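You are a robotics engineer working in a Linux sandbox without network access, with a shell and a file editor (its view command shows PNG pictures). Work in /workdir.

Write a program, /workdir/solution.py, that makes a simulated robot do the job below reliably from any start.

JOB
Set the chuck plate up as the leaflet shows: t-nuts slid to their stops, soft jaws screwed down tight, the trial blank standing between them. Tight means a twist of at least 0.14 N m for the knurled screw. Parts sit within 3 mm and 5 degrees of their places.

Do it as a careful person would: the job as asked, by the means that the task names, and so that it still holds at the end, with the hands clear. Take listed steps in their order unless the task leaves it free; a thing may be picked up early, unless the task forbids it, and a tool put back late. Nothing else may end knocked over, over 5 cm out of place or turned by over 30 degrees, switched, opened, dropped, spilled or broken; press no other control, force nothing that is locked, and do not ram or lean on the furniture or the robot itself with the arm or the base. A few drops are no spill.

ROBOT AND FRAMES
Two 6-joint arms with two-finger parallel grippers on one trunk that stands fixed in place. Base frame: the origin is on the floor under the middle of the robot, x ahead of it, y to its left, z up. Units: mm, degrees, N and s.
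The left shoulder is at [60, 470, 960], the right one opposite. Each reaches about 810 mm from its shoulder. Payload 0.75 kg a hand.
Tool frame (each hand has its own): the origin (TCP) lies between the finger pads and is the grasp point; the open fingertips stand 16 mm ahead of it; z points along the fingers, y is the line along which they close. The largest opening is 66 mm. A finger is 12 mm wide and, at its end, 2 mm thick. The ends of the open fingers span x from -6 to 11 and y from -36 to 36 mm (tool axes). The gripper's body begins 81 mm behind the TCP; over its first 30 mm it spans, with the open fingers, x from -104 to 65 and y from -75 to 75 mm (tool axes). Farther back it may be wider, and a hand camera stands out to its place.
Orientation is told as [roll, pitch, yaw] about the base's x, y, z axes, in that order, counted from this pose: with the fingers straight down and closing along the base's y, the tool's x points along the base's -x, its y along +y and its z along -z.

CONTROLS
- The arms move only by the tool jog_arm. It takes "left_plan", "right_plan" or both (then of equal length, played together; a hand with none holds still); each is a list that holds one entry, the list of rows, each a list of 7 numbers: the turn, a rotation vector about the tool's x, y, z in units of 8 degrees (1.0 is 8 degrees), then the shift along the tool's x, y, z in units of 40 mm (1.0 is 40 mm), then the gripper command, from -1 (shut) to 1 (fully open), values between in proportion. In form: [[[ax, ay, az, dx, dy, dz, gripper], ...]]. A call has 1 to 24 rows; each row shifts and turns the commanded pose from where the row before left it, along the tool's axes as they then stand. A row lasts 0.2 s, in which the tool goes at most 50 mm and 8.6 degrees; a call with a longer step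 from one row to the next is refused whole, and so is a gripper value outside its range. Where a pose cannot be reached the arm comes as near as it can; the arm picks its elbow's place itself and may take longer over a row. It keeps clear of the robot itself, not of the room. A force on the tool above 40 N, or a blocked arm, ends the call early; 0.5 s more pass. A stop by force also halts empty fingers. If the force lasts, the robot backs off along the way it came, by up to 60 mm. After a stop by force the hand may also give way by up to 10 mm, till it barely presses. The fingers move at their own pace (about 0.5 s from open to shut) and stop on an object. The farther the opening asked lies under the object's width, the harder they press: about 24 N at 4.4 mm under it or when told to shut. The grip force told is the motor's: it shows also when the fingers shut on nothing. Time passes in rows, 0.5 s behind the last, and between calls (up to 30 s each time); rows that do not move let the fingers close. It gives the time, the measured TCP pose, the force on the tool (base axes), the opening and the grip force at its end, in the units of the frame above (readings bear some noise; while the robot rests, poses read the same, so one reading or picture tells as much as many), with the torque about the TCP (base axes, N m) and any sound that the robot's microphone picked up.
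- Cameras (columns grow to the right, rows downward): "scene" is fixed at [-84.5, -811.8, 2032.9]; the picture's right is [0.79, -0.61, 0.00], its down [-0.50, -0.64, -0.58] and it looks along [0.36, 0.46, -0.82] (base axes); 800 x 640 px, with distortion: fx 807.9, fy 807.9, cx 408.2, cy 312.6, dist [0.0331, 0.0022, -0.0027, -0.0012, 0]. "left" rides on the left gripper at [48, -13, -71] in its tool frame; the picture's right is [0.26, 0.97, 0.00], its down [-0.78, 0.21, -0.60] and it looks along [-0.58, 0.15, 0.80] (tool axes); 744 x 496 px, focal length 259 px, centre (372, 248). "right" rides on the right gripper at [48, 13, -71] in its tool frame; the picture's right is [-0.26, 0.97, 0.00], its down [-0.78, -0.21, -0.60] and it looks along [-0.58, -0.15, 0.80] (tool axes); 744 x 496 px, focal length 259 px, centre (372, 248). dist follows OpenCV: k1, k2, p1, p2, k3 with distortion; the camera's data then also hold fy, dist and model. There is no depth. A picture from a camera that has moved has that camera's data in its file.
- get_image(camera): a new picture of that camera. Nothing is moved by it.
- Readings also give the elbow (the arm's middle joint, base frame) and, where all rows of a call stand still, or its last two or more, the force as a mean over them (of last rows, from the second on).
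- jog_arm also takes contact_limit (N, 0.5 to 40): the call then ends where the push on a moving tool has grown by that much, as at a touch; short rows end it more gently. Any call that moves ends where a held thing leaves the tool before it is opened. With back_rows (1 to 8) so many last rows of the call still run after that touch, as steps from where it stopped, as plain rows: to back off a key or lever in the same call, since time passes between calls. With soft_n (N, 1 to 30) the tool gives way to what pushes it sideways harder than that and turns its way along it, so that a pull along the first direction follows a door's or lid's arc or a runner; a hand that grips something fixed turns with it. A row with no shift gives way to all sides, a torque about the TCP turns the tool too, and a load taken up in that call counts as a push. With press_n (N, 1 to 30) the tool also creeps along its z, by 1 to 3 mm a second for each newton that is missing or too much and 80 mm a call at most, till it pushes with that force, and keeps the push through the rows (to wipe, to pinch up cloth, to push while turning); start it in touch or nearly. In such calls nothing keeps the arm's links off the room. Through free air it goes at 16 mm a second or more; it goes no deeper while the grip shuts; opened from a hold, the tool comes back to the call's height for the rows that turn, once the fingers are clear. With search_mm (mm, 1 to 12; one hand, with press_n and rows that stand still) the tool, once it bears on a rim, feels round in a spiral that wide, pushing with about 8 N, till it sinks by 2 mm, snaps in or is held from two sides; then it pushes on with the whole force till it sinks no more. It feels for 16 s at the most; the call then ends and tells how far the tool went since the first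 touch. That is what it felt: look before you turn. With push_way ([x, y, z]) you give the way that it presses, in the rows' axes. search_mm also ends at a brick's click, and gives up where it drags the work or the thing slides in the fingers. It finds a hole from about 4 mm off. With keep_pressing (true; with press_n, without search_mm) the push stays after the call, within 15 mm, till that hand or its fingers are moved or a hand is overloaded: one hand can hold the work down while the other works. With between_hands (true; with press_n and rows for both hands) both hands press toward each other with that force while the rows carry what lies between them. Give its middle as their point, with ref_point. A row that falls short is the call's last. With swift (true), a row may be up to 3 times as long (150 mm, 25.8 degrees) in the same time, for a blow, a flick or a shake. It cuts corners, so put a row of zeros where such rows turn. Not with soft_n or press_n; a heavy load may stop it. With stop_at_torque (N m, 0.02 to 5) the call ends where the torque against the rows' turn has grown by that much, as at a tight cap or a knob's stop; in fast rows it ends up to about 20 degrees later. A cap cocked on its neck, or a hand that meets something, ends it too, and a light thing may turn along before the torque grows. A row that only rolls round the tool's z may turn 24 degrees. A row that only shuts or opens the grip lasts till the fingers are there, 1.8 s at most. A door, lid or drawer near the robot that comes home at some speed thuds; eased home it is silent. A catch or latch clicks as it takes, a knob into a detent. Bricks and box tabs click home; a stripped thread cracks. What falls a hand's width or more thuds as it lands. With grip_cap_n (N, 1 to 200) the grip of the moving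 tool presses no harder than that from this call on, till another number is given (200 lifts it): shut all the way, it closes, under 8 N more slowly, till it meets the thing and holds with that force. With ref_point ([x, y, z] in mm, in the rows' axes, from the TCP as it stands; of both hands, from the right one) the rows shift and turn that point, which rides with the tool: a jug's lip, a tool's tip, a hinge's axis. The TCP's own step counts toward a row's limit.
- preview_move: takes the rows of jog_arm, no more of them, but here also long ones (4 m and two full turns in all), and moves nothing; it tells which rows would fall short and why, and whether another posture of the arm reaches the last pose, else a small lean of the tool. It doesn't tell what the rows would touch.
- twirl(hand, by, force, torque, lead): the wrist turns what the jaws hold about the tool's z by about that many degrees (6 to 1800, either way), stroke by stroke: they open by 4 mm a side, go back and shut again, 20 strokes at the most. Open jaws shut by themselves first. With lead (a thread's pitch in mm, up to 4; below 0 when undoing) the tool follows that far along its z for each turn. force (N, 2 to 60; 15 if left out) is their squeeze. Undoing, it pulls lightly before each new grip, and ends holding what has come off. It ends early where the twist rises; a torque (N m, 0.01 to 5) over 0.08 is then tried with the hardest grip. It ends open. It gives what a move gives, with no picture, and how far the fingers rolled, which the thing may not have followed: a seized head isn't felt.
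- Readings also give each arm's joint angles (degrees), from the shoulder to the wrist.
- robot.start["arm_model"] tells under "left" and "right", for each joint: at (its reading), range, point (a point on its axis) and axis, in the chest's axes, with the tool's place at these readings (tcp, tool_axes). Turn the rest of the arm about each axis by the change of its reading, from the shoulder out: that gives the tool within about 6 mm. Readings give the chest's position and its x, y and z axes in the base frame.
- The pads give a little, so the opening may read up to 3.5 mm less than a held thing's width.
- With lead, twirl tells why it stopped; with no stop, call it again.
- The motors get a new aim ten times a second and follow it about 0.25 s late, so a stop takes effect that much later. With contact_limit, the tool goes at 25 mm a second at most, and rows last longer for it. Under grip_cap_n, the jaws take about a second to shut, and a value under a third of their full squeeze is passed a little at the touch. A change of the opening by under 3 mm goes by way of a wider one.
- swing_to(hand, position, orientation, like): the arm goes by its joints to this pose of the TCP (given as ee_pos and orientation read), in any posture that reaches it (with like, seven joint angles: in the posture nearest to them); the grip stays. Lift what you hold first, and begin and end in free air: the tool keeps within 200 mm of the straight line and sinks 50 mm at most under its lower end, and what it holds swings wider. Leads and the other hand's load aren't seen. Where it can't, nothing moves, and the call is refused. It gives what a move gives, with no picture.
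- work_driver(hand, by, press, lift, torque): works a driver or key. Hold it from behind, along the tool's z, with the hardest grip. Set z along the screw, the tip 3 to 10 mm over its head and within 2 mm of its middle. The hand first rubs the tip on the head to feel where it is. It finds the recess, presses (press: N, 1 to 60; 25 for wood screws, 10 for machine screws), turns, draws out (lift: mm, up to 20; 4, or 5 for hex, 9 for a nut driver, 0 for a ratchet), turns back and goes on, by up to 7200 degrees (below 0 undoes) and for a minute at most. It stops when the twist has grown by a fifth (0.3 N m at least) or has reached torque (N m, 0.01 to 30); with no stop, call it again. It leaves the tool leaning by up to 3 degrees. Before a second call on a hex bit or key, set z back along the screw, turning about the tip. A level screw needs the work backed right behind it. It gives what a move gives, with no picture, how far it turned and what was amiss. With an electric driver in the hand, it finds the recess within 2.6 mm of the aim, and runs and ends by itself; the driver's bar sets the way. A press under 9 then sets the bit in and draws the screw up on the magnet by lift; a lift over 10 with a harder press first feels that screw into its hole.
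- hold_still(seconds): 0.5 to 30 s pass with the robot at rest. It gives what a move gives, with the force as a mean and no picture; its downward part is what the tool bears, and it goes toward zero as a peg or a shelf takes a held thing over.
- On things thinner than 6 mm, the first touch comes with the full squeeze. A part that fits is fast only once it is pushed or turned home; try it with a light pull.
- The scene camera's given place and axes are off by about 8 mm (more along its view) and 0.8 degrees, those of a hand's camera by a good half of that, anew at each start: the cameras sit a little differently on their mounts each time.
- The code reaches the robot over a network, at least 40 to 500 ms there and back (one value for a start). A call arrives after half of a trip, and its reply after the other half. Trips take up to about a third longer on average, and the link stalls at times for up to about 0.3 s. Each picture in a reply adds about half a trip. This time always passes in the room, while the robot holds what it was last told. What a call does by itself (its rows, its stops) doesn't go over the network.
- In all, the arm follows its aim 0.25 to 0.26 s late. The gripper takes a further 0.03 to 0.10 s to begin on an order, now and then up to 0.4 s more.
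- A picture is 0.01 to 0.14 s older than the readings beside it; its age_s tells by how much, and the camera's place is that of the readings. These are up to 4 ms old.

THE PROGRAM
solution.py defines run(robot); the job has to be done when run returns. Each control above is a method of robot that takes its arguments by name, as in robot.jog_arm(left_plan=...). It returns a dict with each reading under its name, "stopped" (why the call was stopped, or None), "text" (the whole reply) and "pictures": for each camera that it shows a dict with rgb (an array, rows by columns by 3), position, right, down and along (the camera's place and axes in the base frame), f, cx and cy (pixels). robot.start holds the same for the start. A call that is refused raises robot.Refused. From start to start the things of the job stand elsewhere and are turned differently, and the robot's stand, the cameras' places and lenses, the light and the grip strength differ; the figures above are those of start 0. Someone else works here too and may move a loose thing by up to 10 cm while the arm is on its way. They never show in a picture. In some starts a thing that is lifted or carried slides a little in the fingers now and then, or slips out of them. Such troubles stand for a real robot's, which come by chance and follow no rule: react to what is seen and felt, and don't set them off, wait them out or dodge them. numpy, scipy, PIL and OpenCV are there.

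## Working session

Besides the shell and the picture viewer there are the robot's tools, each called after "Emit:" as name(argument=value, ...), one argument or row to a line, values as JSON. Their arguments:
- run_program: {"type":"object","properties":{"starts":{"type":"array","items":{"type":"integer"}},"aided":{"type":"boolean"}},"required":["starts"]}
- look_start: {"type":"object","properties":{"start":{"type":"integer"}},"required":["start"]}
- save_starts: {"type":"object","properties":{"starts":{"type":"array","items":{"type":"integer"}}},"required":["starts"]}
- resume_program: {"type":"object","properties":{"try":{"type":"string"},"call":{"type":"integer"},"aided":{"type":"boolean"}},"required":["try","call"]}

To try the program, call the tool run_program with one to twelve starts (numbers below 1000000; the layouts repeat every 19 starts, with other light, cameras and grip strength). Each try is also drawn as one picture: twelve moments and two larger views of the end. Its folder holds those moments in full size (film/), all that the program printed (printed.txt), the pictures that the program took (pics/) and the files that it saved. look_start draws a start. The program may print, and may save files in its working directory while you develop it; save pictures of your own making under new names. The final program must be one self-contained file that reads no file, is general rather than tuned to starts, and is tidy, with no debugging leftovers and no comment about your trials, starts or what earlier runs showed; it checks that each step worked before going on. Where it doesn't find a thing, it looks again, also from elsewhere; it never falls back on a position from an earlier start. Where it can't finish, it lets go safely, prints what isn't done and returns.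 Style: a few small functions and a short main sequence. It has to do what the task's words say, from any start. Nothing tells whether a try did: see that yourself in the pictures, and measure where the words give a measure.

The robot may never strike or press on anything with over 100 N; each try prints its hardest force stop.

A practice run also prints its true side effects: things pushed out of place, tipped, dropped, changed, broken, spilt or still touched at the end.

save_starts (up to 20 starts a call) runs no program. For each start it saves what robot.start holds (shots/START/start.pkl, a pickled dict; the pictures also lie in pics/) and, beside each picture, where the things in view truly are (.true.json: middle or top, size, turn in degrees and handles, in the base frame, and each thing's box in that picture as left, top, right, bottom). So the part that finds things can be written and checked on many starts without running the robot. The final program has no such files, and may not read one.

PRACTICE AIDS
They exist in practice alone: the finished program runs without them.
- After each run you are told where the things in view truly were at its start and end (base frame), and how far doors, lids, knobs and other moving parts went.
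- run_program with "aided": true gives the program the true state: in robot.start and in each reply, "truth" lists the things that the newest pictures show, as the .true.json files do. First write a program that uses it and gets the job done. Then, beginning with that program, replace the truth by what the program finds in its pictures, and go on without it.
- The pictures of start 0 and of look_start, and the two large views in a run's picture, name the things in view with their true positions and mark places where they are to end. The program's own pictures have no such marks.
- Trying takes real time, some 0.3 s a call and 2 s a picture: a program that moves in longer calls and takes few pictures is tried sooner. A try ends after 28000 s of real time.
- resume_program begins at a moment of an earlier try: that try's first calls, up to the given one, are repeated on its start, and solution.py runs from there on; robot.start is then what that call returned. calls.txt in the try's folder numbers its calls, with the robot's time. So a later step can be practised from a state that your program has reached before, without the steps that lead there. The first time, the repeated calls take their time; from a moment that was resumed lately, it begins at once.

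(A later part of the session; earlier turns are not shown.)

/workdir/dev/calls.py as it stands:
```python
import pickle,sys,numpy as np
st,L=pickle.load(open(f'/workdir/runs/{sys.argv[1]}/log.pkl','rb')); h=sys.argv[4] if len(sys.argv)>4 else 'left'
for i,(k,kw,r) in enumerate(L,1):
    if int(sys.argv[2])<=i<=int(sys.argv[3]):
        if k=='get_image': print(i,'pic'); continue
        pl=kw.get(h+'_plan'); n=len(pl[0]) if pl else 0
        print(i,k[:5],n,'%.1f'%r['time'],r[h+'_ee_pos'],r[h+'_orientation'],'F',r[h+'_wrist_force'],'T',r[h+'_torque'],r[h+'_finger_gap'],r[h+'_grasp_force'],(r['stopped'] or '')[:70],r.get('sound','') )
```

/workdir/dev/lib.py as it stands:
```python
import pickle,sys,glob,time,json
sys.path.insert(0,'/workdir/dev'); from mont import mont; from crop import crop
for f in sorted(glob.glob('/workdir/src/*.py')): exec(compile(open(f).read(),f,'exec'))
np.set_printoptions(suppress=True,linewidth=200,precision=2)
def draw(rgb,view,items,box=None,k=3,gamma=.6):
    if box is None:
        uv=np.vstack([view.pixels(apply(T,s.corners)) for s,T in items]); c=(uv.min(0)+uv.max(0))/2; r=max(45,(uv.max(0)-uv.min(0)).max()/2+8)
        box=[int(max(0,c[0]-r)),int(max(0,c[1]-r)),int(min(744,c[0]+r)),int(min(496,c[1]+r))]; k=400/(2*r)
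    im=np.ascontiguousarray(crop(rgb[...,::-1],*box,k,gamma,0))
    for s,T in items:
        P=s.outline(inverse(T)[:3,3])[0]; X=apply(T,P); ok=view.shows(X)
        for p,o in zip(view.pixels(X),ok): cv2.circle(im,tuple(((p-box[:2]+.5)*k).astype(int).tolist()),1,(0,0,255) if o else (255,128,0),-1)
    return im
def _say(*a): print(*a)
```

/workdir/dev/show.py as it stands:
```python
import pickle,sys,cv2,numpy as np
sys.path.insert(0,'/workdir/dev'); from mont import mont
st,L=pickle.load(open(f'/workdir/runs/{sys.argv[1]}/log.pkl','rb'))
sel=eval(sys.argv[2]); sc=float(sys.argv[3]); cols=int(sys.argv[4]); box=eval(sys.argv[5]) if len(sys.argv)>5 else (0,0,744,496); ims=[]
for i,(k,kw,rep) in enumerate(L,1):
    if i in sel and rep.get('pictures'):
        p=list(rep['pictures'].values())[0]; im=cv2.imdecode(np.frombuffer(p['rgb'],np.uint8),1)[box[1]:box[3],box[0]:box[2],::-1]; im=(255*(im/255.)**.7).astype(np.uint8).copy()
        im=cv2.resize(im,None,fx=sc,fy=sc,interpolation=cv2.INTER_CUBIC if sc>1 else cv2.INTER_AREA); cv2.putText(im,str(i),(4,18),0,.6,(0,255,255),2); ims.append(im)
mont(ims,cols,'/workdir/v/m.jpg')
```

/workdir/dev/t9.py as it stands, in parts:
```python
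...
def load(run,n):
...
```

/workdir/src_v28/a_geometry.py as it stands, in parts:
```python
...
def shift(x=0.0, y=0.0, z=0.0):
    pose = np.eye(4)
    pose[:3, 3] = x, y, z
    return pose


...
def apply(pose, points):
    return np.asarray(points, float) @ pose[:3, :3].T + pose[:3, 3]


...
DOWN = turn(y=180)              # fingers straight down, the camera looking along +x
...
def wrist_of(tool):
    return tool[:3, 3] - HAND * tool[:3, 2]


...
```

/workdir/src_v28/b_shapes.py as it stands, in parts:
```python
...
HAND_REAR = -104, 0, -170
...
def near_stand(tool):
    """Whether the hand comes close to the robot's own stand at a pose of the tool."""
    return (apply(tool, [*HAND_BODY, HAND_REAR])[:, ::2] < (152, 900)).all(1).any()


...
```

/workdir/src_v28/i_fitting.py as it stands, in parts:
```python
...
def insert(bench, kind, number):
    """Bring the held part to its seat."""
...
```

View /workdir/runs/028_start6/film.png

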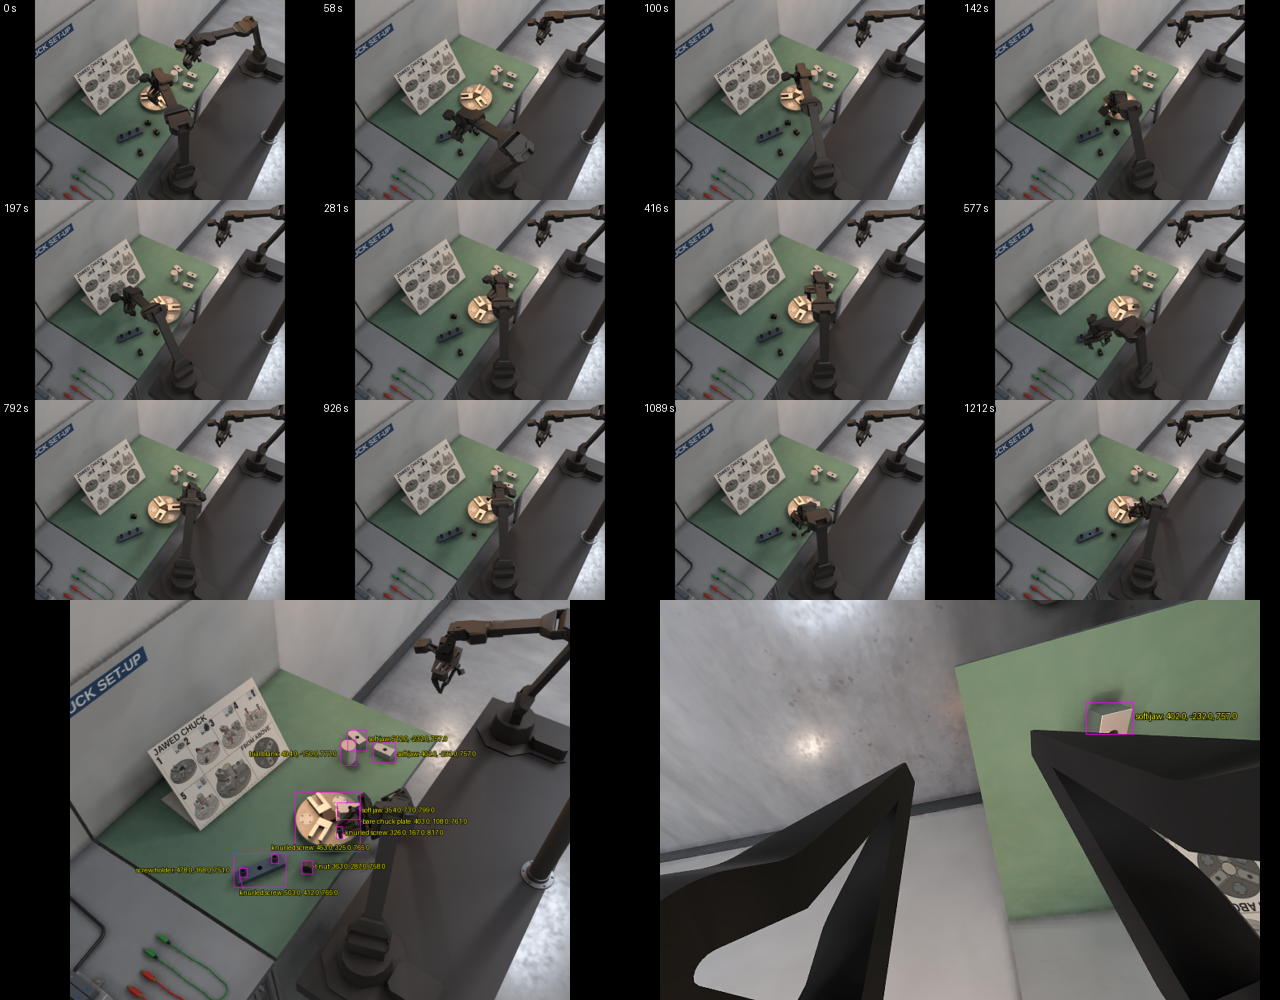

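```bash
cd /workdir/dev; python3 calls.py 028_start6 137 146 left | cut -c1-200; python3 calls.py 028_start6 424 429 left | cut -c1-150;  python3 calls.py 028_start6 596 608 left | cut -c1-150; python3 calls.py 028_start6 638 642 left | cut -c1-150; python3 - <<'E'
import pickle,numpy as np
st,L=pickle.load(open('/workdir/runs/028_start6/log.pkl','rb'))
for i in 426,428,640,641:
    print(i,[l for l in L[i-1][2]['text'].split('\n') if 'reach' in l or 'left_joint' in l])
last=None
for i,(k,kw,rep) in enumerate(L,1):
    if rep.get('pictures'):
        s=str([(t['centre'],t.get('tilt')) for t in rep.get('truth',[]) if 'nut' in t['name']])
        if s!=last and i>140: print(i,s)
        last=s
E
python3 show.py 028_start6 '(142,147,149,151,153,155,599,601,603)' 0.7 3
```

```text
137 jog_a 2 218.1 [359.0, 259.4, 773.7] [-0.6, -2.5, -11.6] F [-1.2, 0.4, 6.9] T [0.1, 0.05, -0.02] 17.6 33.0  
138 pic
139 jog_a 3 220.2 [360.4, 258.9, 787.4] [-0.4, -2.6, -11.5] F [-0.1, -0.6, -3.7] T [-0.07, -0.06, 0.0] 17.6 32.2  
140 jog_a 24 225.9 [317.3, 53.2, 829.2] [2.7, 0.5, -132.8] F [-1.1, 2.6, -0.5] T [-0.04, -0.07, -0.02] 17.6 33.0  
141 jog_a 4 227.4 [342.7, 66.6, 829.6] [2.3, 1.2, -144.0] F [-0.7, 1.6, -0.9] T [0.01, 0.01, -0.02] 17.6 33.4  
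142 pic
143 jog_a 2 229.5 [344.7, 67.0, 834.1] [2.6, 1.2, -144.2] F [-0.4, 0.0, -3.4] T [-0.06, -0.04, 0.0] 17.6 32.6  
144 jog_a 6 231.1 [326.8, 48.6, 832.6] [2.7, 2.8, -143.8] F [1.7, -1.5, -1.5] T [0.03, 0.05, -0.03] 0.0 25.8 stopped in row 4 (left hand): the held thing left the tool; the comman 
145 jog_a 2 232.2 [326.9, 47.8, 834.7] [2.6, 2.5, -143.8] F [0.5, -1.2, -0.5] T [0.07, 0.0, 0.02] 0.0 25.5  
146 jog_a 2 233.3 [327.2, 47.3, 835.0] [2.8, 2.5, -143.8] F [0.3, -0.2, -0.2] T [0.09, 0.09, 0.02] 16.0 0.0  
424 jog_a 3 839.9 [302.5, 27.6, 802.4] [3.6, 20.9, -143.4] F [0.1, 0.0, -3.6] T [-0.05, -0.08, -0.07] 17.6 32.8  
425 pic
426 jog_a 8 842.3 [302.3, 24.5, 802.3] [2.6, 32.4, -143.8] F [-0.9, 3.3, -0.5] T [-0.06, -0.03, 0.01] 17.6 32.5  
427 jog_a 4 844.3 [308.2, 21.1, 840.8] [4.2, 32.9, -143.0] F [-0.2, -0.6, -2.6] T [-0.06, 0.0, -0.05] 17.6 32.6  
428 jog_a 19 847.5 [312.3, 186.9, 815.7] [6.9, 40.9, -140.1] F [-0.1, -3.1, -3.2] T [0.05, -0.01, 0.05] 17.6 33.0  
429 jog_a 7 850.0 [344.7, 278.7, 807.7] [5.6, 40.1, -141.2] F [1.5, -2.0, -2.9] T [0.11, -0.03, 0.05] 17.6 32.9  
596 jog_a 2 1114.9 [317.6, 259.4, 762.9] [3.1, -15.4, -99.0] F [1.1, -0.3, -0.2] T [0.03, -0.02, -0.01] 17.3 33.0  
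597 jog_a 3 1116.7 [318.1, 261.5, 777.0] [3.0, -15.3, -99.0] F [0.3, 0.2, -3.0] T [0.01, -0.09, 0.03] 17.3 33.4  
598 jog_a 24 1122.4 [371.9, -1.4, 847.1] [7.5, 63.3, -139.7] F [-1.6, 5.1, 0.9] T [0.03, 0.05, 0.07] 17.3 33.0  
599 jog_a 4 1123.9 [378.3, 8.5, 913.7] [18.6, 67.4, -129.1] F [1.2, -5.8, -1.8] T [-0.04, 0.04, -0.01] 17.3 32.9  
600 pic
601 jog_a 8 1127.2 [335.6, 127.1, 902.1] [13.1, 65.0, -135.4] F [0.8, -2.5, -2.7] T [0.02, -0.03, -0.04] 17.3 32.4  
602 pic
603 jog_a 10 1130.8 [418.5, 48.0, 914.1] [14.6, 67.4, -133.9] F [0.5, 0.1, -1.7] T [-0.09, 0.05, -0.05] 17.3 33.3  
604 pic
605 jog_a 6 1134.0 [459.5, 125.1, 909.2] [16.2, 66.6, -132.3] F [2.0, -3.8, -2.5] T [-0.01, -0.01, 0.08] 17.3 32.8  
606 pic
607 jog_a 6 1137.3 [376.0, 167.2, 902.7] [14.7, 64.8, -133.2] F [1.4, -1.9, -1.5] T [-0.04, 0.02, -0.05] 17.3 32.8  
608 pic
638 jog_a 2 1191.1 [506.5, 246.7, 760.9] [0.7, -13.5, -142.2] F [0.9, 0.6, -0.2] T [0.01, 0.04, 0.0] 17.3 32.9  
639 jog_a 3 1192.8 [511.2, 250.3, 780.9] [0.7, -12.1, -141.3] F [2.8, -1.2, -2.4] T [-0.04, -0.07, 0.01] 17.3 32.8  
640 jog_a 24 1197.9 [314.5, 144.9, 835.4] [-4.4, 58.2, -144.3] F [-0.1, -0.3, 1.1] T [-0.03, 0.05, -0.01] 17.3 33.0  
641 jog_a 21 1199.4 [314.7, 145.0, 835.5] [-4.4, 58.2, -144.3] F [-0.8, 1.7, 0.1] T [-0.04, 0.05, -0.02] 17.3 32.7  
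642 jog_a 21 1200.8 [314.6, 145.0, 835.4] [-4.4, 58.3, -144.4] F [-0.5, 1.4, 0.7] T [-0.03, 0.07, 0.0] 17.3 32.1  
426 ['left_joint angles: [73.3, 47.7, 0.0, 71.6, -33.0, 72.8, -57.9]', "left hand out of reach, approached as far as the arm can: row 6 (row 6: the arm would meet the robot's body; short by 1.0 mm and 3.0 degrees)"]
428 ['left_joint angles: [68.5, 26.8, 0.0, 114.9, -50.7, 57.9, -38.6]', "left hand out of reach, approached as far as the arm can: row 12 (row 12: the arm would meet the robot's body; short by 7.0 mm and 0.0 degrees)"]
640 ['left_joint angles: [73.9, 40.3, 0.0, 94.0, -51.0, 83.5, -43.6]', "left hand out of reach, approached as far as the arm can: row 21 (row 21: the arm would meet the robot's body; short by 4.0 mm and 2.0 degrees)"]
641 ['left_joint angles: [73.9, 40.4, 0.0, 94.0, -51.1, 83.6, -43.6]', "left hand out of reach, approached as far as the arm can: row 1 (row 1: the arm would meet the robot's body; short by 25.0 mm and 5.0 degrees)"]
142 [([360.0, 427.0, 754.0], 0), ([539.0, 252.0, 754.0], 0), ([348.0, 77.0, 803.0], 0)]
151 [([360.0, 427.0, 754.0], 0), ([539.0, 252.0, 754.0], 0), ([345.0, 62.0, 789.0], 54)]
261 [([333.0, 77.0, 809.0], 1), ([539.0, 252.0, 754.0], 0), ([351.0, 65.0, 789.0], 45)]
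264 [([307.0, 40.0, 796.0], 1), ([539.0, 252.0, 754.0], 0), ([350.0, 65.0, 789.0], 45)]
285 [([308.0, 39.0, 787.0], 0), ([539.0, 252.0, 754.0], 0), ([352.0, 67.0, 789.0], 48)]
312 [([310.0, 39.0, 787.0], 0), ([539.0, 252.0, 754.0], 0), ([352.0, 67.0, 789.0], 48)]
328 [([307.0, 40.0, 786.0], 0), ([539.0, 252.0, 754.0], 0), ([352.0, 67.0, 789.0], 49)]
339 [([310.0, 39.0, 786.0], 0), ([539.0, 252.0, 754.0], 0), ([352.0, 67.0, 789.0], 49)]
370 [([306.0, 41.0, 784.0], 0), ([539.0, 252.0, 754.0], 0), ([352.0, 67.0, 789.0], 48)]
373 [([320.0, 57.0, 812.0], 15), ([539.0, 252.0, 754.0], 0), ([353.0, 67.0, 790.0], 49)]
375 [([377.0, 111.0, 848.0], 93), ([539.0, 252.0, 754.0], 0), ([373.0, 82.0, 800.0], 90)]
378 [([297.0, 30.0, 801.0], 99), ([539.0, 252.0, 754.0], 0), ([596.0, -210.0, 19.0], 38)]
404 [([299.0, 33.0, 782.0], 97), ([539.0, 252.0, 754.0], 0), ([590.0, -200.0, 14.0], 0)]
414 [([304.0, 32.0, 789.0], 91), ([539.0, 252.0, 754.0], 0), ([590.0, -200.0, 14.0], 0)]
425 [([302.0, 36.0, 789.0], 90), ([539.0, 252.0, 754.0], 0), ([590.0, -200.0, 14.0], 0)]
430 [([350.0, 291.0, 796.0], 70), ([539.0, 252.0, 754.0], 0), ([590.0, -200.0, 14.0], 0)]
439 [([362.0, 286.0, 758.0], 90), ([539.0, 252.0, 754.0], 0), ([590.0, -200.0, 14.0], 0)]
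459 [([360.0, 286.0, 758.0], 90), ([351.0, 81.0, 811.0], 1), ([590.0, -200.0, 14.0], 0)]
462 [([360.0, 286.0, 758.0], 90), ([311.0, 41.0, 800.0], 1), ([590.0, -200.0, 14.0], 0)]
483 [([360.0, 286.0, 758.0], 90), ([350.0, 69.0, 780.0], 0), ([590.0, -200.0, 14.0], 0)]
542 [([360.0, 286.0, 758.0], 90), ([350.0, 70.0, 780.0], 0), ([590.0, -200.0, 14.0], 0)]
600 [([363.0, 287.0, 758.0], 90), ([350.0, 70.0, 780.0], 0), ([590.0, -200.0, 14.0], 0)]
```

View /workdir/v/m.jpg

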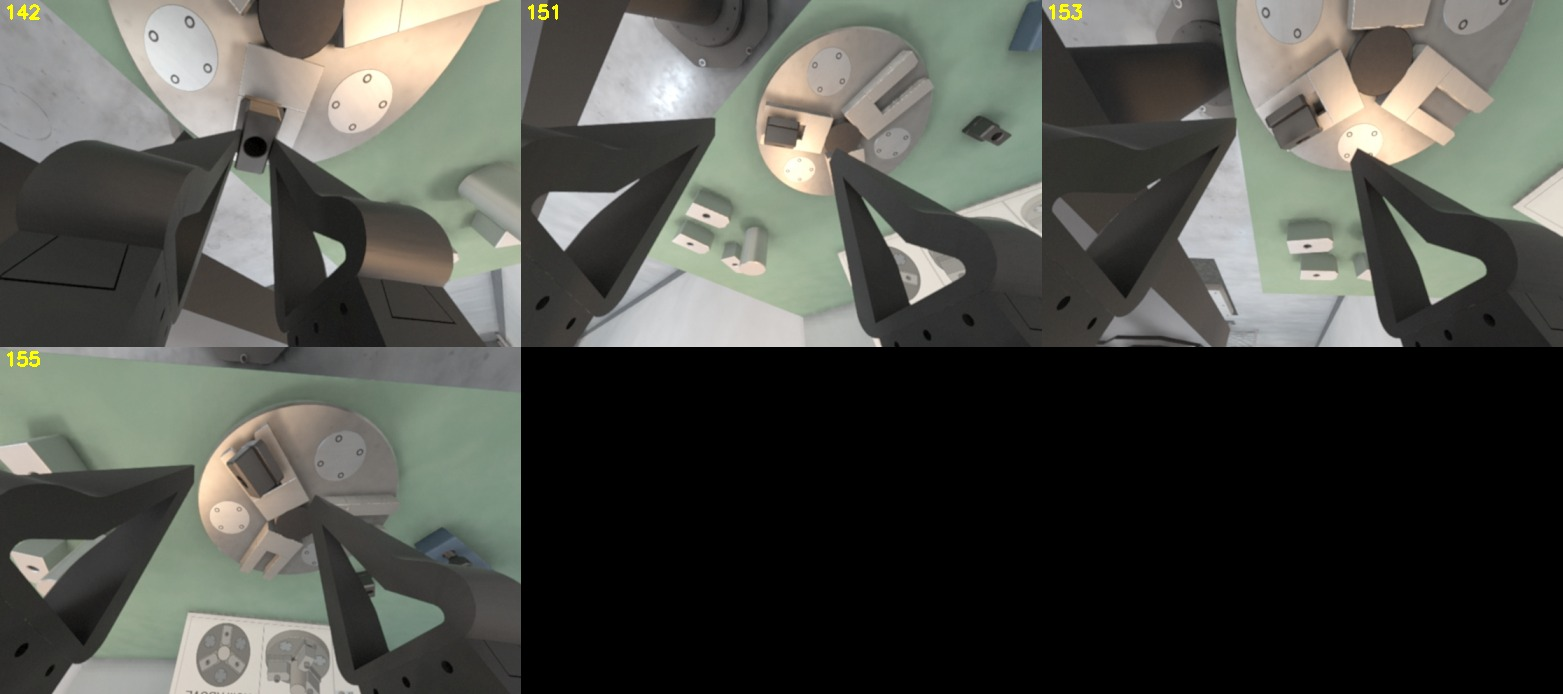

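```bash
cd /workdir/runs; grep -h "DROPPED" -B2 0{1,2}*/notes.txt /dev/null | grep -v "let go" | head -0; for f in 01[5-9]*/notes.txt 02*/notes.txt; do grep -A1 "held thing left\|part left the fingers" $f | grep DROPPED | sed "s|^|$(dirname $f) |"; done; grep -h "^\[.*\] plate " 026*/notes.txt | awk '{print}' | sed 's/  */ /g' | cut -c1-110 | head -60
```

```text
016_start22 [151 267s] DROPPED t-nut [427.46 142.48 814.86]
019_start16 [104 211s] DROPPED t-nut [530.6  144.66 798.59]
023_start14 [174 246s] DROPPED t-nut [489.8 264.3 808.7]
023_start41 [147 219s] DROPPED t-nut [265.04 369.65 755.39]
024_start14 [343 486s] DROPPED soft jaw [448.15 121.01 833.5 ]
024_start16 [339 617s] DROPPED soft jaw [285.68  -2.92 780.53]
024_start6 [157 276s] DROPPED t-nut [287.11 960.29 826.28]
026_start123 [62 115s] DROPPED t-nut [395.12 331.52 755.09]
026_start123 [193 309s] DROPPED t-nut [508.42 236.85 798.92]
026_start123 [304 504s] DROPPED soft jaw [327.85 138.08 759.72]
026_start132 [66 134s] DROPPED t-nut [387.27 312.09 755.71]
026_start132 [148 276s] DROPPED t-nut [479.6  398.32 758.14]
028_start6 [144 231s] DROPPED t-nut [321.73  56.38 792.85]
[50 86s] plate [459.28 89.56 766. ] -60
[54 103s] plate [ 0.29 -0.27 0.16] tries 1 from [-40. -40. 0.] [459.19 89.17] -59.6 []
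[82 140s] plate [ 2.65 -1.73 1.08] tries 1 from [-40. 40. 0.] [417.9 123.22] -33.2 []
[100 168s] plate [-0.01 -0.42 0.15] tries 1 from [-80. 0. 24.] [417.66 122.87] -33.1 []
[138 218s] plate [-0.75 -0.14 0.02] tries 1 from [ 0. -80. 36.] [416.96 123.17] -33.1 []
[174 267s] plate [ 0.33 1.25 -0.08] tries 1 from [80. 40. 36.] [417.91 124.03] -33.1 []
[214 325s] plate [ 0.12 -1.02 0.02] tries 1 from [-40. 0. 8.] [417.45 123.12] -33.1 []
[273 406s] plate [-0.27 -0.46 0. ] tries 1 from [ 0. -40. 29.] [416.97 122.88] -33.1 []
[329 486s] plate [-1.19 -0.02 -0. ] tries 1 from [ 0. 0. 59.] [415.96 123.51] -33.1 []
[365 543s] plate [ 1.51 0.45 -0.01] tries 1 from [0. 0. 8.] [417.47 123.06] -33.1 []
[490 730s] plate [ 0.35 0.34 -0.08] tries 1 from [ 40. -40. 20.] [417.95 123.15] -33.2 []
[605 903s] plate [-0.21 -0.39 -0.01] tries 1 from [80. 0. 20.] [417.57 122.94] -33.2 []
[780 1164s] plate [ 0.46 0.02 -0. ] tries 1 from [ 0. 0. 19.] [417.96 122.71] -33.2 []
[50 80s] plate [454.11 79.05 766. ] -61
[54 96s] plate [ 0.37 -0.22 0.16] tries 1 from [-40. -40. 0.] [454.1 78.62] -60.5 []
[81 131s] plate [ 2.32 -0.61 0.13] tries 1 from [-40. -40. 0.] [413.17 115.21] -34.7 []
[97 153s] plate [-0.18 0.48 -0.04] tries 1 from [-80. 0. 24.] [413.3 115.71] -34.7 []
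[134 201s] plate [-0.45 -1.15 0.01] tries 1 from [ 0. -80. 36.] [412.28 115.02] -34.7 []
[169 250s] plate [-0.56 -0.98 0. ] tries 1 from [40. 40. 36.] [411.27 114.53] -34.7 []
[236 345s] plate [-1.47 1.04 0.01] tries 1 from [ 0. 40. 8.] [410.66 116.22] -34.7 []
[301 435s] plate [ 1.47 -0.12 -0.05] tries 1 from [ 0. -40. 29.] [411.8 115.28] -34.8 []
[359 508s] plate [-0.08 1.24 0.03] tries 1 from [40. 0. 29.] [412.44 116.35] -34.7 []
[390 551s] plate [ 0.59 -0.32 -0.06] tries 1 from [0. 0. 8.] [412.74 115.75] -34.8 []
[504 709s] plate [ 0.15 -0.05 0.04] tries 1 from [ 0. -80. 20.] [412.84 115.62] -34.7 []
[614 864s] plate [ 0.14 -0.25 -0.11] tries 1 from [80. 0. 20.] [412.81 115.34] -34.9 []
[749 1060s] plate [ 0.14 -0.35 0.14] tries 1 from [-40. 0. 19.] [412.72 114.97] -34.7 []
[50 103s] plate [447.45 69.31 766. ] 60
[75 156s] plate [0.77 0.69 0.06] tries 1 from [-40. -40. 0.] [447.24 70.31] 60.4 []
[106 205s] plate [-0.76 -1.69 1.33] tries 1 from [-40. 40. 0.] [406.79 105.16] 86.7 []
[121 229s] plate [ 0.69 0.22 -0.12] tries 1 from [-40. -80. 24.] [406.61 105.86] 86.5 []
[163 302s] plate [-1.17 -1.25 -0.11] tries 1 from [80. 40. 36.] [407.79 104.62] 86.4 []
[203 370s] plate [-0.06 1.47 0.11] tries 1 from [-80. 0. 36.] [406.31 104.65] 86.5 []
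[242 436s] plate [ 1.35 -0.28 0.12] tries 1 from [0. 0. 8.] [406.67 105.98] 86.7 []
[298 533s] plate [-1.75 -1.36 -0.29] tries 1 from [40. 0. 29.] [407.92 104.15] 86.4 []
[354 637s] plate [ 0.19 1.33 -0.02] tries 1 from [-40. 0. 29.] [406.61 104.43] 86.3 []
[389 695s] plate [-0.12 -0.32 0.01] tries 1 from [ 40. -80. 8.] [406.92 104.29] 86.4 []
[513 917s] plate [ 0.26 0.35 -0.02] tries 1 from [80. 0. 20.] [406.58 104.57] 86.3 []
[631 1133s] plate [-0.07 -0.33 -0. ] tries 1 from [-40. 0. 20.] [406.91 104.48] 86.3 []
[779 1412s] plate [-0.46 0.04 -0.06] tries 2 from [40. 0. 19.] [406.84 104.02] 86.3 []
[50 91s] plate [549.55 167.79 766. ] 60
[72 131s] plate [ 0.05 -0.84 -0.08] tries 1 from [ -40. -120. 0.] [550.3 167.41] 59.8 []
[112 190s] plate [-1.58 -2.15 0.71] tries 1 from [-40. 40. 0.] [485.63 201.04] 97.2 []
[124 207s] plate [0.42 0.4 0.01] tries 1 from [ 0. -80. 24.] [485.17 201.4 ] 97.3 []
[158 259s] plate [-0.46 -0.85 -0.05] tries 1 from [80. 40. 36.] [486.07 201.06] 97.2 []
[267 453s] plate [-0.18 0.95 0.05] tries 1 from [-80. 0. 36.] [485.15 200.75] 97.3 []
[327 538s] plate [ 0.7 -0.09 -0.05] tries 1 from [0. 0. 8.] [485.15 201.46] 97.2 []
[384 623s] plate [-0.86 -1.06 0.03] tries 1 from [40. 0. 29.] [486.31 200.75] 97.2 []
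[436 702s] plate [-0.29 0.93 0.06] tries 1 from [ 0. 0. 29.] [485.42 200.35] 97.3 []
[466 746s] plate [ 0.19 -0.04 -0.05] tries 1 from [ 0. -80. 8.] [485.44 200.54] 97.2 []
[625 989s] plate [-0.03 0.26 -0. ] tries 1 from [80. 0. 20.] [485.19 200.47] 97.2 []
[740 1171s] plate [-0.25 -0.33 0. ] tries 1 from [ 0. 0. 20.] [485.56 200.27] 97.2 []
[885 1419s] plate [ 0.02 -0.06 -0.07] tries 1 from [40. 0. 19.] [485.62 200.3 ] 97.2 []
[50 94s] plate [507.67 69.17 766. ] -60
[75 144s] plate [-0.55 -1.5 0.15] tries 1 from [-40. -40. 0.] [506.09 68.9 ] -60.0 []
[105 192s] plate [4.07 0.33 1.62] tries 1 from [-40. 40. 0.] [459.94 109.63] -29.5 []
[107 197s] plate [-0.05 0.41 -0.09] tries 1 from [40. 40. 0.] [460.1 110.01] -29.6 []
[128 230s] plate [ 1.63 -0.74 -0.27] tries 1 from [-40. 0. 30.] [436.53 131.95] -45.4 []
[143 255s] plate [-0.04 -0.14 0.28] tries 1 from [-80. 40. 24.] [436.4 131.89] -45.1 []
[179 313s] plate [-0.15 -0.64 -0.08] tries 1 from [-40. -80. 36.] [435.84 131.54] -45.2 []
[214 369s] plate [-0.21 1.62 -0.04] tries 1 from [80. 0. 36.] [436.84 132.84] -45.2 []
```

```bash
cd /workdir/dev; cat > t14.py <<'E'
from lib import *
rows=pickle.load(open('/workdir/v/poses.pkl','rb'))
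for r in '028_start6','028_start11':
    st,L=pickle.load(open(f'/workdir/runs/{r}/log.pkl','rb'))
    for i,(k,kw,rep) in enumerate(L,1):
        if k!='jog_arm': continue
        h='left' if 'left_plan' in kw else 'right'
        T=shift(*rep[h+'_ee_pos']); T[:3,:3]=Rotation.from_euler('xyz',rep[h+'_orientation'],degrees=True).as_matrix(); T=T@DOWN
        rows.append((r,i,h,"robot's body" in rep['text'],T))
bl=[x for x in rows if (x[0],x[1]) in {('024_start6',145),('025_start11',473),('027_start6',348),('028_start6',426),('028_start6',428),('028_start6',640)}]
ok=[x for x in rows if not x[3] and x[4][0,3]<420 and not (x[0]=='024_start6' and x[1]>150)]
B=np.array([x[4] for x in bl]); O=np.array([x[4] for x in ok])
for x in bl: print(x[0],x[1],x[4][:3,3],x[4][:3,2],'rear',apply(x[4],HAND_REAR),'wrist',wrist_of(x[4]),near_stand(x[4]))
res=[]
for a in range(-110,1,10):
  for y in range(-60,61,15):
    for b in range(-60,-200,-10):
        p=np.array([a,y,b,1.]); pb=B@p; po=O@p
        for Z in 860,880,900,920:
          for X in 90,110,130:
            d=lambda P: np.hypot((P[:,0]-X).clip(0),(P[:,2]-Z).clip(0))
            db,do=d(pb),d(po); res.append((db.std()+max(db.mean()-do.min(),0)*.5,a,y,b,X,Z,db.round(),do.min().round()))
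res=[r for r in res if r[6].min()>5]
res.sort(key=lambda r:r[0])
for r in res[:10]: print(r)
pickle.dump((B,O,[x[:2] for x in ok]),open('/workdir/v/bo.pkl','wb'))
E
python3 t14.py
```

```text
024_start6 145 [220.  304.5 785.7] [ 0.04 -0.03 -1.  ] rear [259.86 217.24 960.38] wrist [212.37 311.21 985.14] True
025_start11 473 [236.4  16.2 769.8] [ 0.14 -0.13 -0.98] rear [256.69 -53.89 955.25] wrist [208.49  42.35 965.8 ] True
027_start6 348 [331.6  59.2 871.2] [ 0.9   0.06 -0.42] rear [134.33  42.21 848.58] wrist [150.9   47.05 955.35] True
028_start6 426 [302.3  24.5 802.3] [ 0.46  0.28 -0.84] rear [153.46 -74.88 889.96] wrist [210.69 -31.32 970.74] True
028_start6 428 [312.3 186.9 815.7] [ 0.58  0.32 -0.75] rear [154.12  81.26 875.17] wrist [197.33 122.04 965.55] False
028_start6 640 [314.5 144.9 835.4] [ 0.64  0.56 -0.53] rear [160.62  18.27 836.33] wrist [186.02  33.71 940.32] False
(np.float64(1.807766842808619), -40, -15, -100, 110, 860, array([114., 117., 114., 111., 113., 114.]), np.float64(114.0))
(np.float64(1.8931476673717393), -40, -15, -100, 130, 860, array([95., 97., 95., 91., 93., 94.]), np.float64(94.0))
(np.float64(2.043332256771439), -40, -15, -100, 90, 860, array([133., 137., 134., 131., 133., 134.]), np.float64(133.0))
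(np.float64(2.3581262170221238), -30, -15, -110, 130, 860, array([93., 93., 93., 95., 95., 92.]), np.float64(91.0))
(np.float64(2.4491504771074863), -40, -15, -100, 130, 880, array([91., 96., 93., 91., 93., 94.]), np.float64(91.0))
(np.float64(2.605270077896651), -40, 0, -90, 130, 860, array([106., 111., 104., 104., 107., 109.]), np.float64(110.0))
(np.float64(3.0780435145591873), -40, -30, -110, 110, 880, array([ 98., 101., 103.,  97.,  98.,  98.]), np.float64(97.0))
(np.float64(3.0792332407370893), -40, -30, -110, 90, 880, array([118., 121., 123., 117., 118., 118.]), np.float64(117.0))
(np.float64(3.0837058444578975), -40, -30, -110, 130, 880, array([79., 81., 83., 77., 78., 78.]), np.float64(77.0))
(np.float64(3.608657419777852), -40, 0, -80, 130, 860, array([105., 112., 113., 108., 113., 116.]), np.float64(111.0))
```

```bash
cd /workdir/dev; python3 show.py 028_start6 '(600,602,604,606,608)' 0.7 3; W=200 ./n.sh 028_start11 'feed|hold|nudge|pull ' 225 | cut -c1-170 | head -40; sed -n '/def rings/,/def ring_matches/p' ../src/c_vision.py;  python3 - <<'E'
import sys; sys.path.insert(0,'.')
from lib import *
B,O,names=pickle.load(open('/workdir/v/bo.pkl','rb'))
d=np.min([np.hypot(((O@p)[:,0]-110).clip(0),((O@p)[:,2]-860).clip(0)) for p in ([-40,15,-100,1],[-40,-15,-100,1])],axis=0)
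import collections
print(collections.Counter((n[0],n[1]//50*50) for n,x in zip(names,d) if x<130))
E
```

```text
[225 323s] HUNT 0.98 [430.87 396.21 748.92] [-0.99 0. 0.15]
[229 333s] EXAMINE screw [('0.95', array([431., 397., 748.]), array([-1. , -0. , 0.1]))] [([427.0, 406.0, 748.0], 83)]
[233 344s] EXAMINE screw [('0.95', array([431., 397., 748.]), array([-1. , -0. , 0.1]))] [([427.0, 406.0, 748.0], 83)]
[242 358s] at grip [-0.11 0.68 0.1 0.04 0.21 0.56]
[243 359s] gap 17.0 19
[246 365s] spot [416.35 440.11 745.83] [-0.99 0. 0.12] [-0.99 0. 0.12] 0 745.6640504425154
[248 368s] down [ 2.15 -0.64 -0.91]
[257 382s] EXAMINE screw [('0.92', array([406., 424., 748.]), array([-1. , -0. , 0.1]))] [([402.0, 434.0, 748.0], 83)]
[267 397s] at grip [-0.38 0.57 0.3 0.1 0.17 -0.04]
[268 398s] gap 17.0 19
[272 408s] plate [-0.55 2.33 0.38] tries 1 from [80. 0. 41.33] [384.37 93.56] 57.7 [([386.0, 102.0], 179.0)]
[274 411s] jaw [-0.87 -0.08 -0.03 -0.09 -0.02 -0.74] 0.8925294591017218
[276 414s] lined up [ 0.43 -0.64 0.66] (0, 0)
[282 421s] FIT screw 1
[286 425s] INSPECT screw [-1.14 0.52 -0.15 -0.21 -0.39 0.02] 0.97
[294 445s] stroke q5 155 0.04 17.0 [-0.47 -1.34 -4.84] None
[301 460s] stroke q5 155 -0.01 17.0 [-0.34 -1.33 -5.11] None
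[308 475s] stroke q5 155 0.0 17.0 [ 0.36 -0.98 -3.67] None
[315 490s] stroke q5 155 0.02 17.0 [ 0.63 -0.8 -4.56] None
[323 505s] stroke q5 58 -0.09 17.0 [ 0.18 1.71 -0.06] stopped in row 17 (left hand): the torque grew by the amount asked; the commanded pose is now the measured one
[347 530s] wring [0.02, -0.01, 0.06, 0.05, 0.02, 0.07, 0.05, 0.08, 0.09, 0.1, 0.2, 0.13, 0.15] [-1.62 -2.41 -0.1 ] 4.5 [-2.6 1.7 3.4] [([321.0, 104.0, 814.0], -52.0)]
[360 545s] wring [0.28, 0.34, 0.36, 0.37, 0.29, 0.23, 0.29] [-2.93 1.58 0.06] 0.3 [-4.8 4.6 16.5] [([321.0, 104.0, 814.0], -52.0)]
[371 557s] wring [0.42, 0.41, 0.38, 0.29, 0.2] [-2.99 0.29 -0.2 ] 0.1 [-6.6 5.8 16.6] [([321.0, 104.0, 814.0], -52.0)]
[374 561s] DONE screw
    def rings(self, plate, half, least):
        """The dark rings of the cover screws, as points on the plate's face."""
        return self.spots(self.grey, plate, half, 1 / 3, lambda r: -np.exp(-((r - 2.3) / 0.75) ** 2), 4.2, least)

    def ring_matches(self, plate, found, expected, tolerance):
Counter({('028_start6', 400): 23, ('025_start11', 500): 14, ('028_start11', 250): 13, ('025_start11', 450): 10, ('025_start11', 550): 6, ('027_start11', 400): 5, ('027_start11', 350): 4, ('027_start11', 500): 3, ('028_start6', 350): 3, ('027_start11', 450): 1})
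```

View /workdir/v/m.jpg

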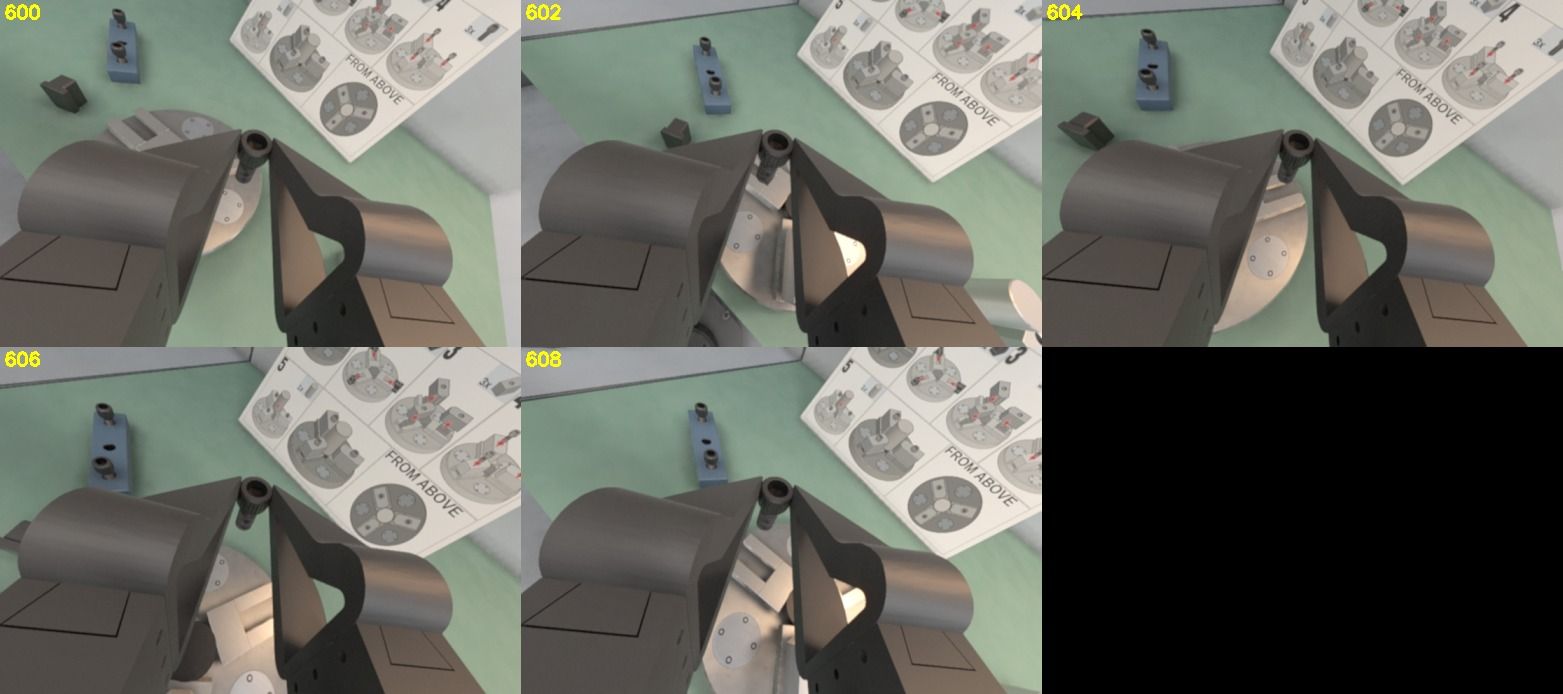

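```bash
cd /workdir/dev; python3 jt.py 028_start6 524 535 left | cut -c1-200; python3 jt.py 028_start6 548 562 left | cut -c1-200; grep -n "def fit_pose" -A12 ../src/c_vision.py; grep -n "def fit_shape" -A22 ../src/c_vision.py; (time python3 - <<'E'
print(1)
E
) 2>&1 | head -1
```

```text
525 q [-58.18  33.79  80.74   9.45  62.08 -98.96] aim-q [  4.05 -11.32  15.08  10.32  -5.17  -0.39] d [23.28 75.61 27.48] [0.5, -0.5, -3.3] 
526 q [-58.2   35.55  80.07  10.89  62.07 -98.84] aim-q [ 4.42 -9.79 15.98 10.93 -6.09 -1.14] d [24.   80.72 13.66] [-0.8, 1.3, -1.9] 
528 q [-58.21  36.36  80.76  10.26  60.68 -99.42] aim-q [ 4.75 -9.37 16.61 10.94 -6.34 -1.31] d [22.92 85.44  7.96] [0.2, -0.6, -1.5] 
529 q [-58.24  35.32  80.89  10.79  60.6  -99.24] aim-q [  4.33 -11.61  16.44  11.1   -5.92  -0.95] d [23.24 80.69 25.73] [1.0, -2.5, -2.8] 
530 q [-58.21  36.34  81.36  10.19  60.2  -99.48] aim-q [ 4.78 -9.34 16.32 11.1  -5.98 -1.25] d [23.62 85.58  9.25] [-0.9, -0.1, -1.7] 
531 q [-58.25  35.33  80.96  10.94  60.48 -99.53] aim-q [  4.25 -11.54  15.55  10.77  -5.56  -0.59] d [24.42 76.71 29.26] [0.4, -0.9, -3.3] 
532 q [-58.25  36.2   81.46  10.36  60.42 -99.29] aim-q [ 4.82 -9.22 16.24 10.97 -6.11 -1.09] d [23.82 85.03  8.54] [-0.4, 0.3, -1.0] 
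533 q [-58.26  35.5   81.    10.76  60.59 -99.1 ] aim-q [  4.32 -11.5   15.61  10.82  -5.7   -0.94] d [24.97 77.06 28.73] [0.7, -1.1, -2.9] 
534 q [-58.32  35.86  81.82  10.33  60.62 -99.45] aim-q [ 5.02 -9.17 15.67 10.89 -5.64 -1.04] d [26.05 84.8  10.48] [-0.3, 1.1, -0.6] 
535 q [-58.29  36.51  81.6   10.77  59.92 -99.49] aim-q [ 5.01 -9.18 15.42 11.28 -6.19 -1.14] d [28.55 81.85 12.54] [-0.5, 2.7, -0.6] 
549 q [-14.26  28.82 100.73  -0.4   48.76   3.6 ] aim-q [ 8.54 -6.29 -0.89  8.34  1.43  4.79] d [29.48 84.19 53.4 ] [0.9, 0.0, 1.1] 
550 q [-14.27  28.75 100.91  -0.54  48.06   2.88] aim-q [ 8.5  -7.57 -0.99  8.06  1.3   4.71] d [32.61 82.74 64.07] [1.9, -0.4, -1.0] 
551 q [-14.33  28.75 101.04  -0.4   47.82   2.54] aim-q [ 8.46 -7.67 -1.01  8.12  1.48  4.86] d [32.46 82.52 64.93] [2.8, -1.2, -1.5] 
552 q [-14.46  28.7  101.08   0.01  47.82   2.13] aim-q [ 8.51 -7.73 -1.    7.94  1.69  5.05] d [31.77 82.54 65.23] [3.0, -0.5, -0.9] 
553 q [-14.44  28.49 101.18   0.01  47.83   2.15] aim-q [ 8.47 -7.59 -1.08  8.14  1.72  4.84] d [31.83 82.73 64.58] [2.4, -0.3, -1.3] 
554 q [-14.7   28.5  100.75   0.57  48.23   1.32] aim-q [ 8.58 -7.58 -1.55  7.6   1.35  5.54] d [35.7  81.9  67.34] [-1.0, 0.1, -1.7] 
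555 q [-14.3   28.47 100.97   0.41  48.16   1.92] aim-q [ 8.62 -7.52 -0.96  8.05  1.17  4.78] d [32.43 83.65 63.86] [2.3, -0.9, -1.7] 
556 q [-14.55  30.78 101.52   0.49  46.09   1.41] aim-q [ 8.9  -6.11 -0.96  8.89  1.22  4.61] d [32.96 86.78 52.51] [-0.1, 0.1, 0.9] 
557 q [-14.64  30.13 101.29   0.6   46.07   1.14] aim-q [ 8.72 -7.72 -1.62  8.23  1.23  5.18] d [39.14 83.5  68.85] [0.2, -0.3, -2.1] 
558 q [-14.66  30.04 101.25   1.14  45.99   0.95] aim-q [ 9.04 -7.62 -0.86  8.02  1.34  5.25] d [33.76 86.27 64.42] [2.8, -0.7, -1.4] 
559 q [-14.46  30.85 101.38   1.03  46.05   1.23] aim-q [ 9.06 -6.34 -0.9   8.74  1.54  4.59] d [31.77 88.05 54.18] [0.1, 0.7, 1.1] 
560 q [-14.48  30.2  101.46   1.15  46.21   1.12] aim-q [ 8.72 -7.85 -0.94  8.25  1.34  4.93] d [34.7 83.9 66.4] [1.9, -0.6, -0.5] 
561 q [-14.46  30.02 101.06   1.26  46.19   1.07] aim-q [ 8.57 -7.7  -1.34  7.97  1.11  5.03] d [37.01 82.17 67.74] [1.0, 0.5, -2.4] 
562 q [-14.5   29.95 101.07   1.26  46.16   0.92] aim-q [ 8.61 -7.63 -1.35  7.96  1.14  5.18] d [36.81 82.57 67.24] [0.5, 0.1, -0.2] 
183:def fit_pose(view, shape, pose, sigmas, **options):
184-    """The best pose near the given one, and its score."""
185-    state, _, score = fit_shape(view, shape, lambda x: pose @ twist(x), np.zeros(6),
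186-                                np.diag(np.square(sigmas, dtype=float)), **options)
187-    return pose @ twist(state), score
188-
189-
171:def fit_shape(view, shape, place, prior, spread, state=None, reaches=(4, 3, 2, 2), above=-np.inf):
172-    """Draw the shape's outline onto the picture's edges; gives state, spread and the share that fits."""
173-    state = prior if state is None else state
174-    for reach in reaches:
175-        matches = view.edges(shape, place(state), reach, above)
176-        if matches is None:
177-            return prior, spread, 0.0
178-        state, after = adjust(view, matches, place, prior, spread, state, reach * 0.6)
179-    matches = view.edges(shape, place(state), 2, above)
180-    return state, after, matches.score if matches else 0.0
181-
182-
183-def fit_pose(view, shape, pose, sigmas, **options):
184-    """The best pose near the given one, and its score."""
185-    state, _, score = fit_shape(view, shape, lambda x: pose @ twist(x), np.zeros(6),
186-                                np.diag(np.square(sigmas, dtype=float)), **options)
187-    return pose @ twist(state), score
188-
189-
1
```

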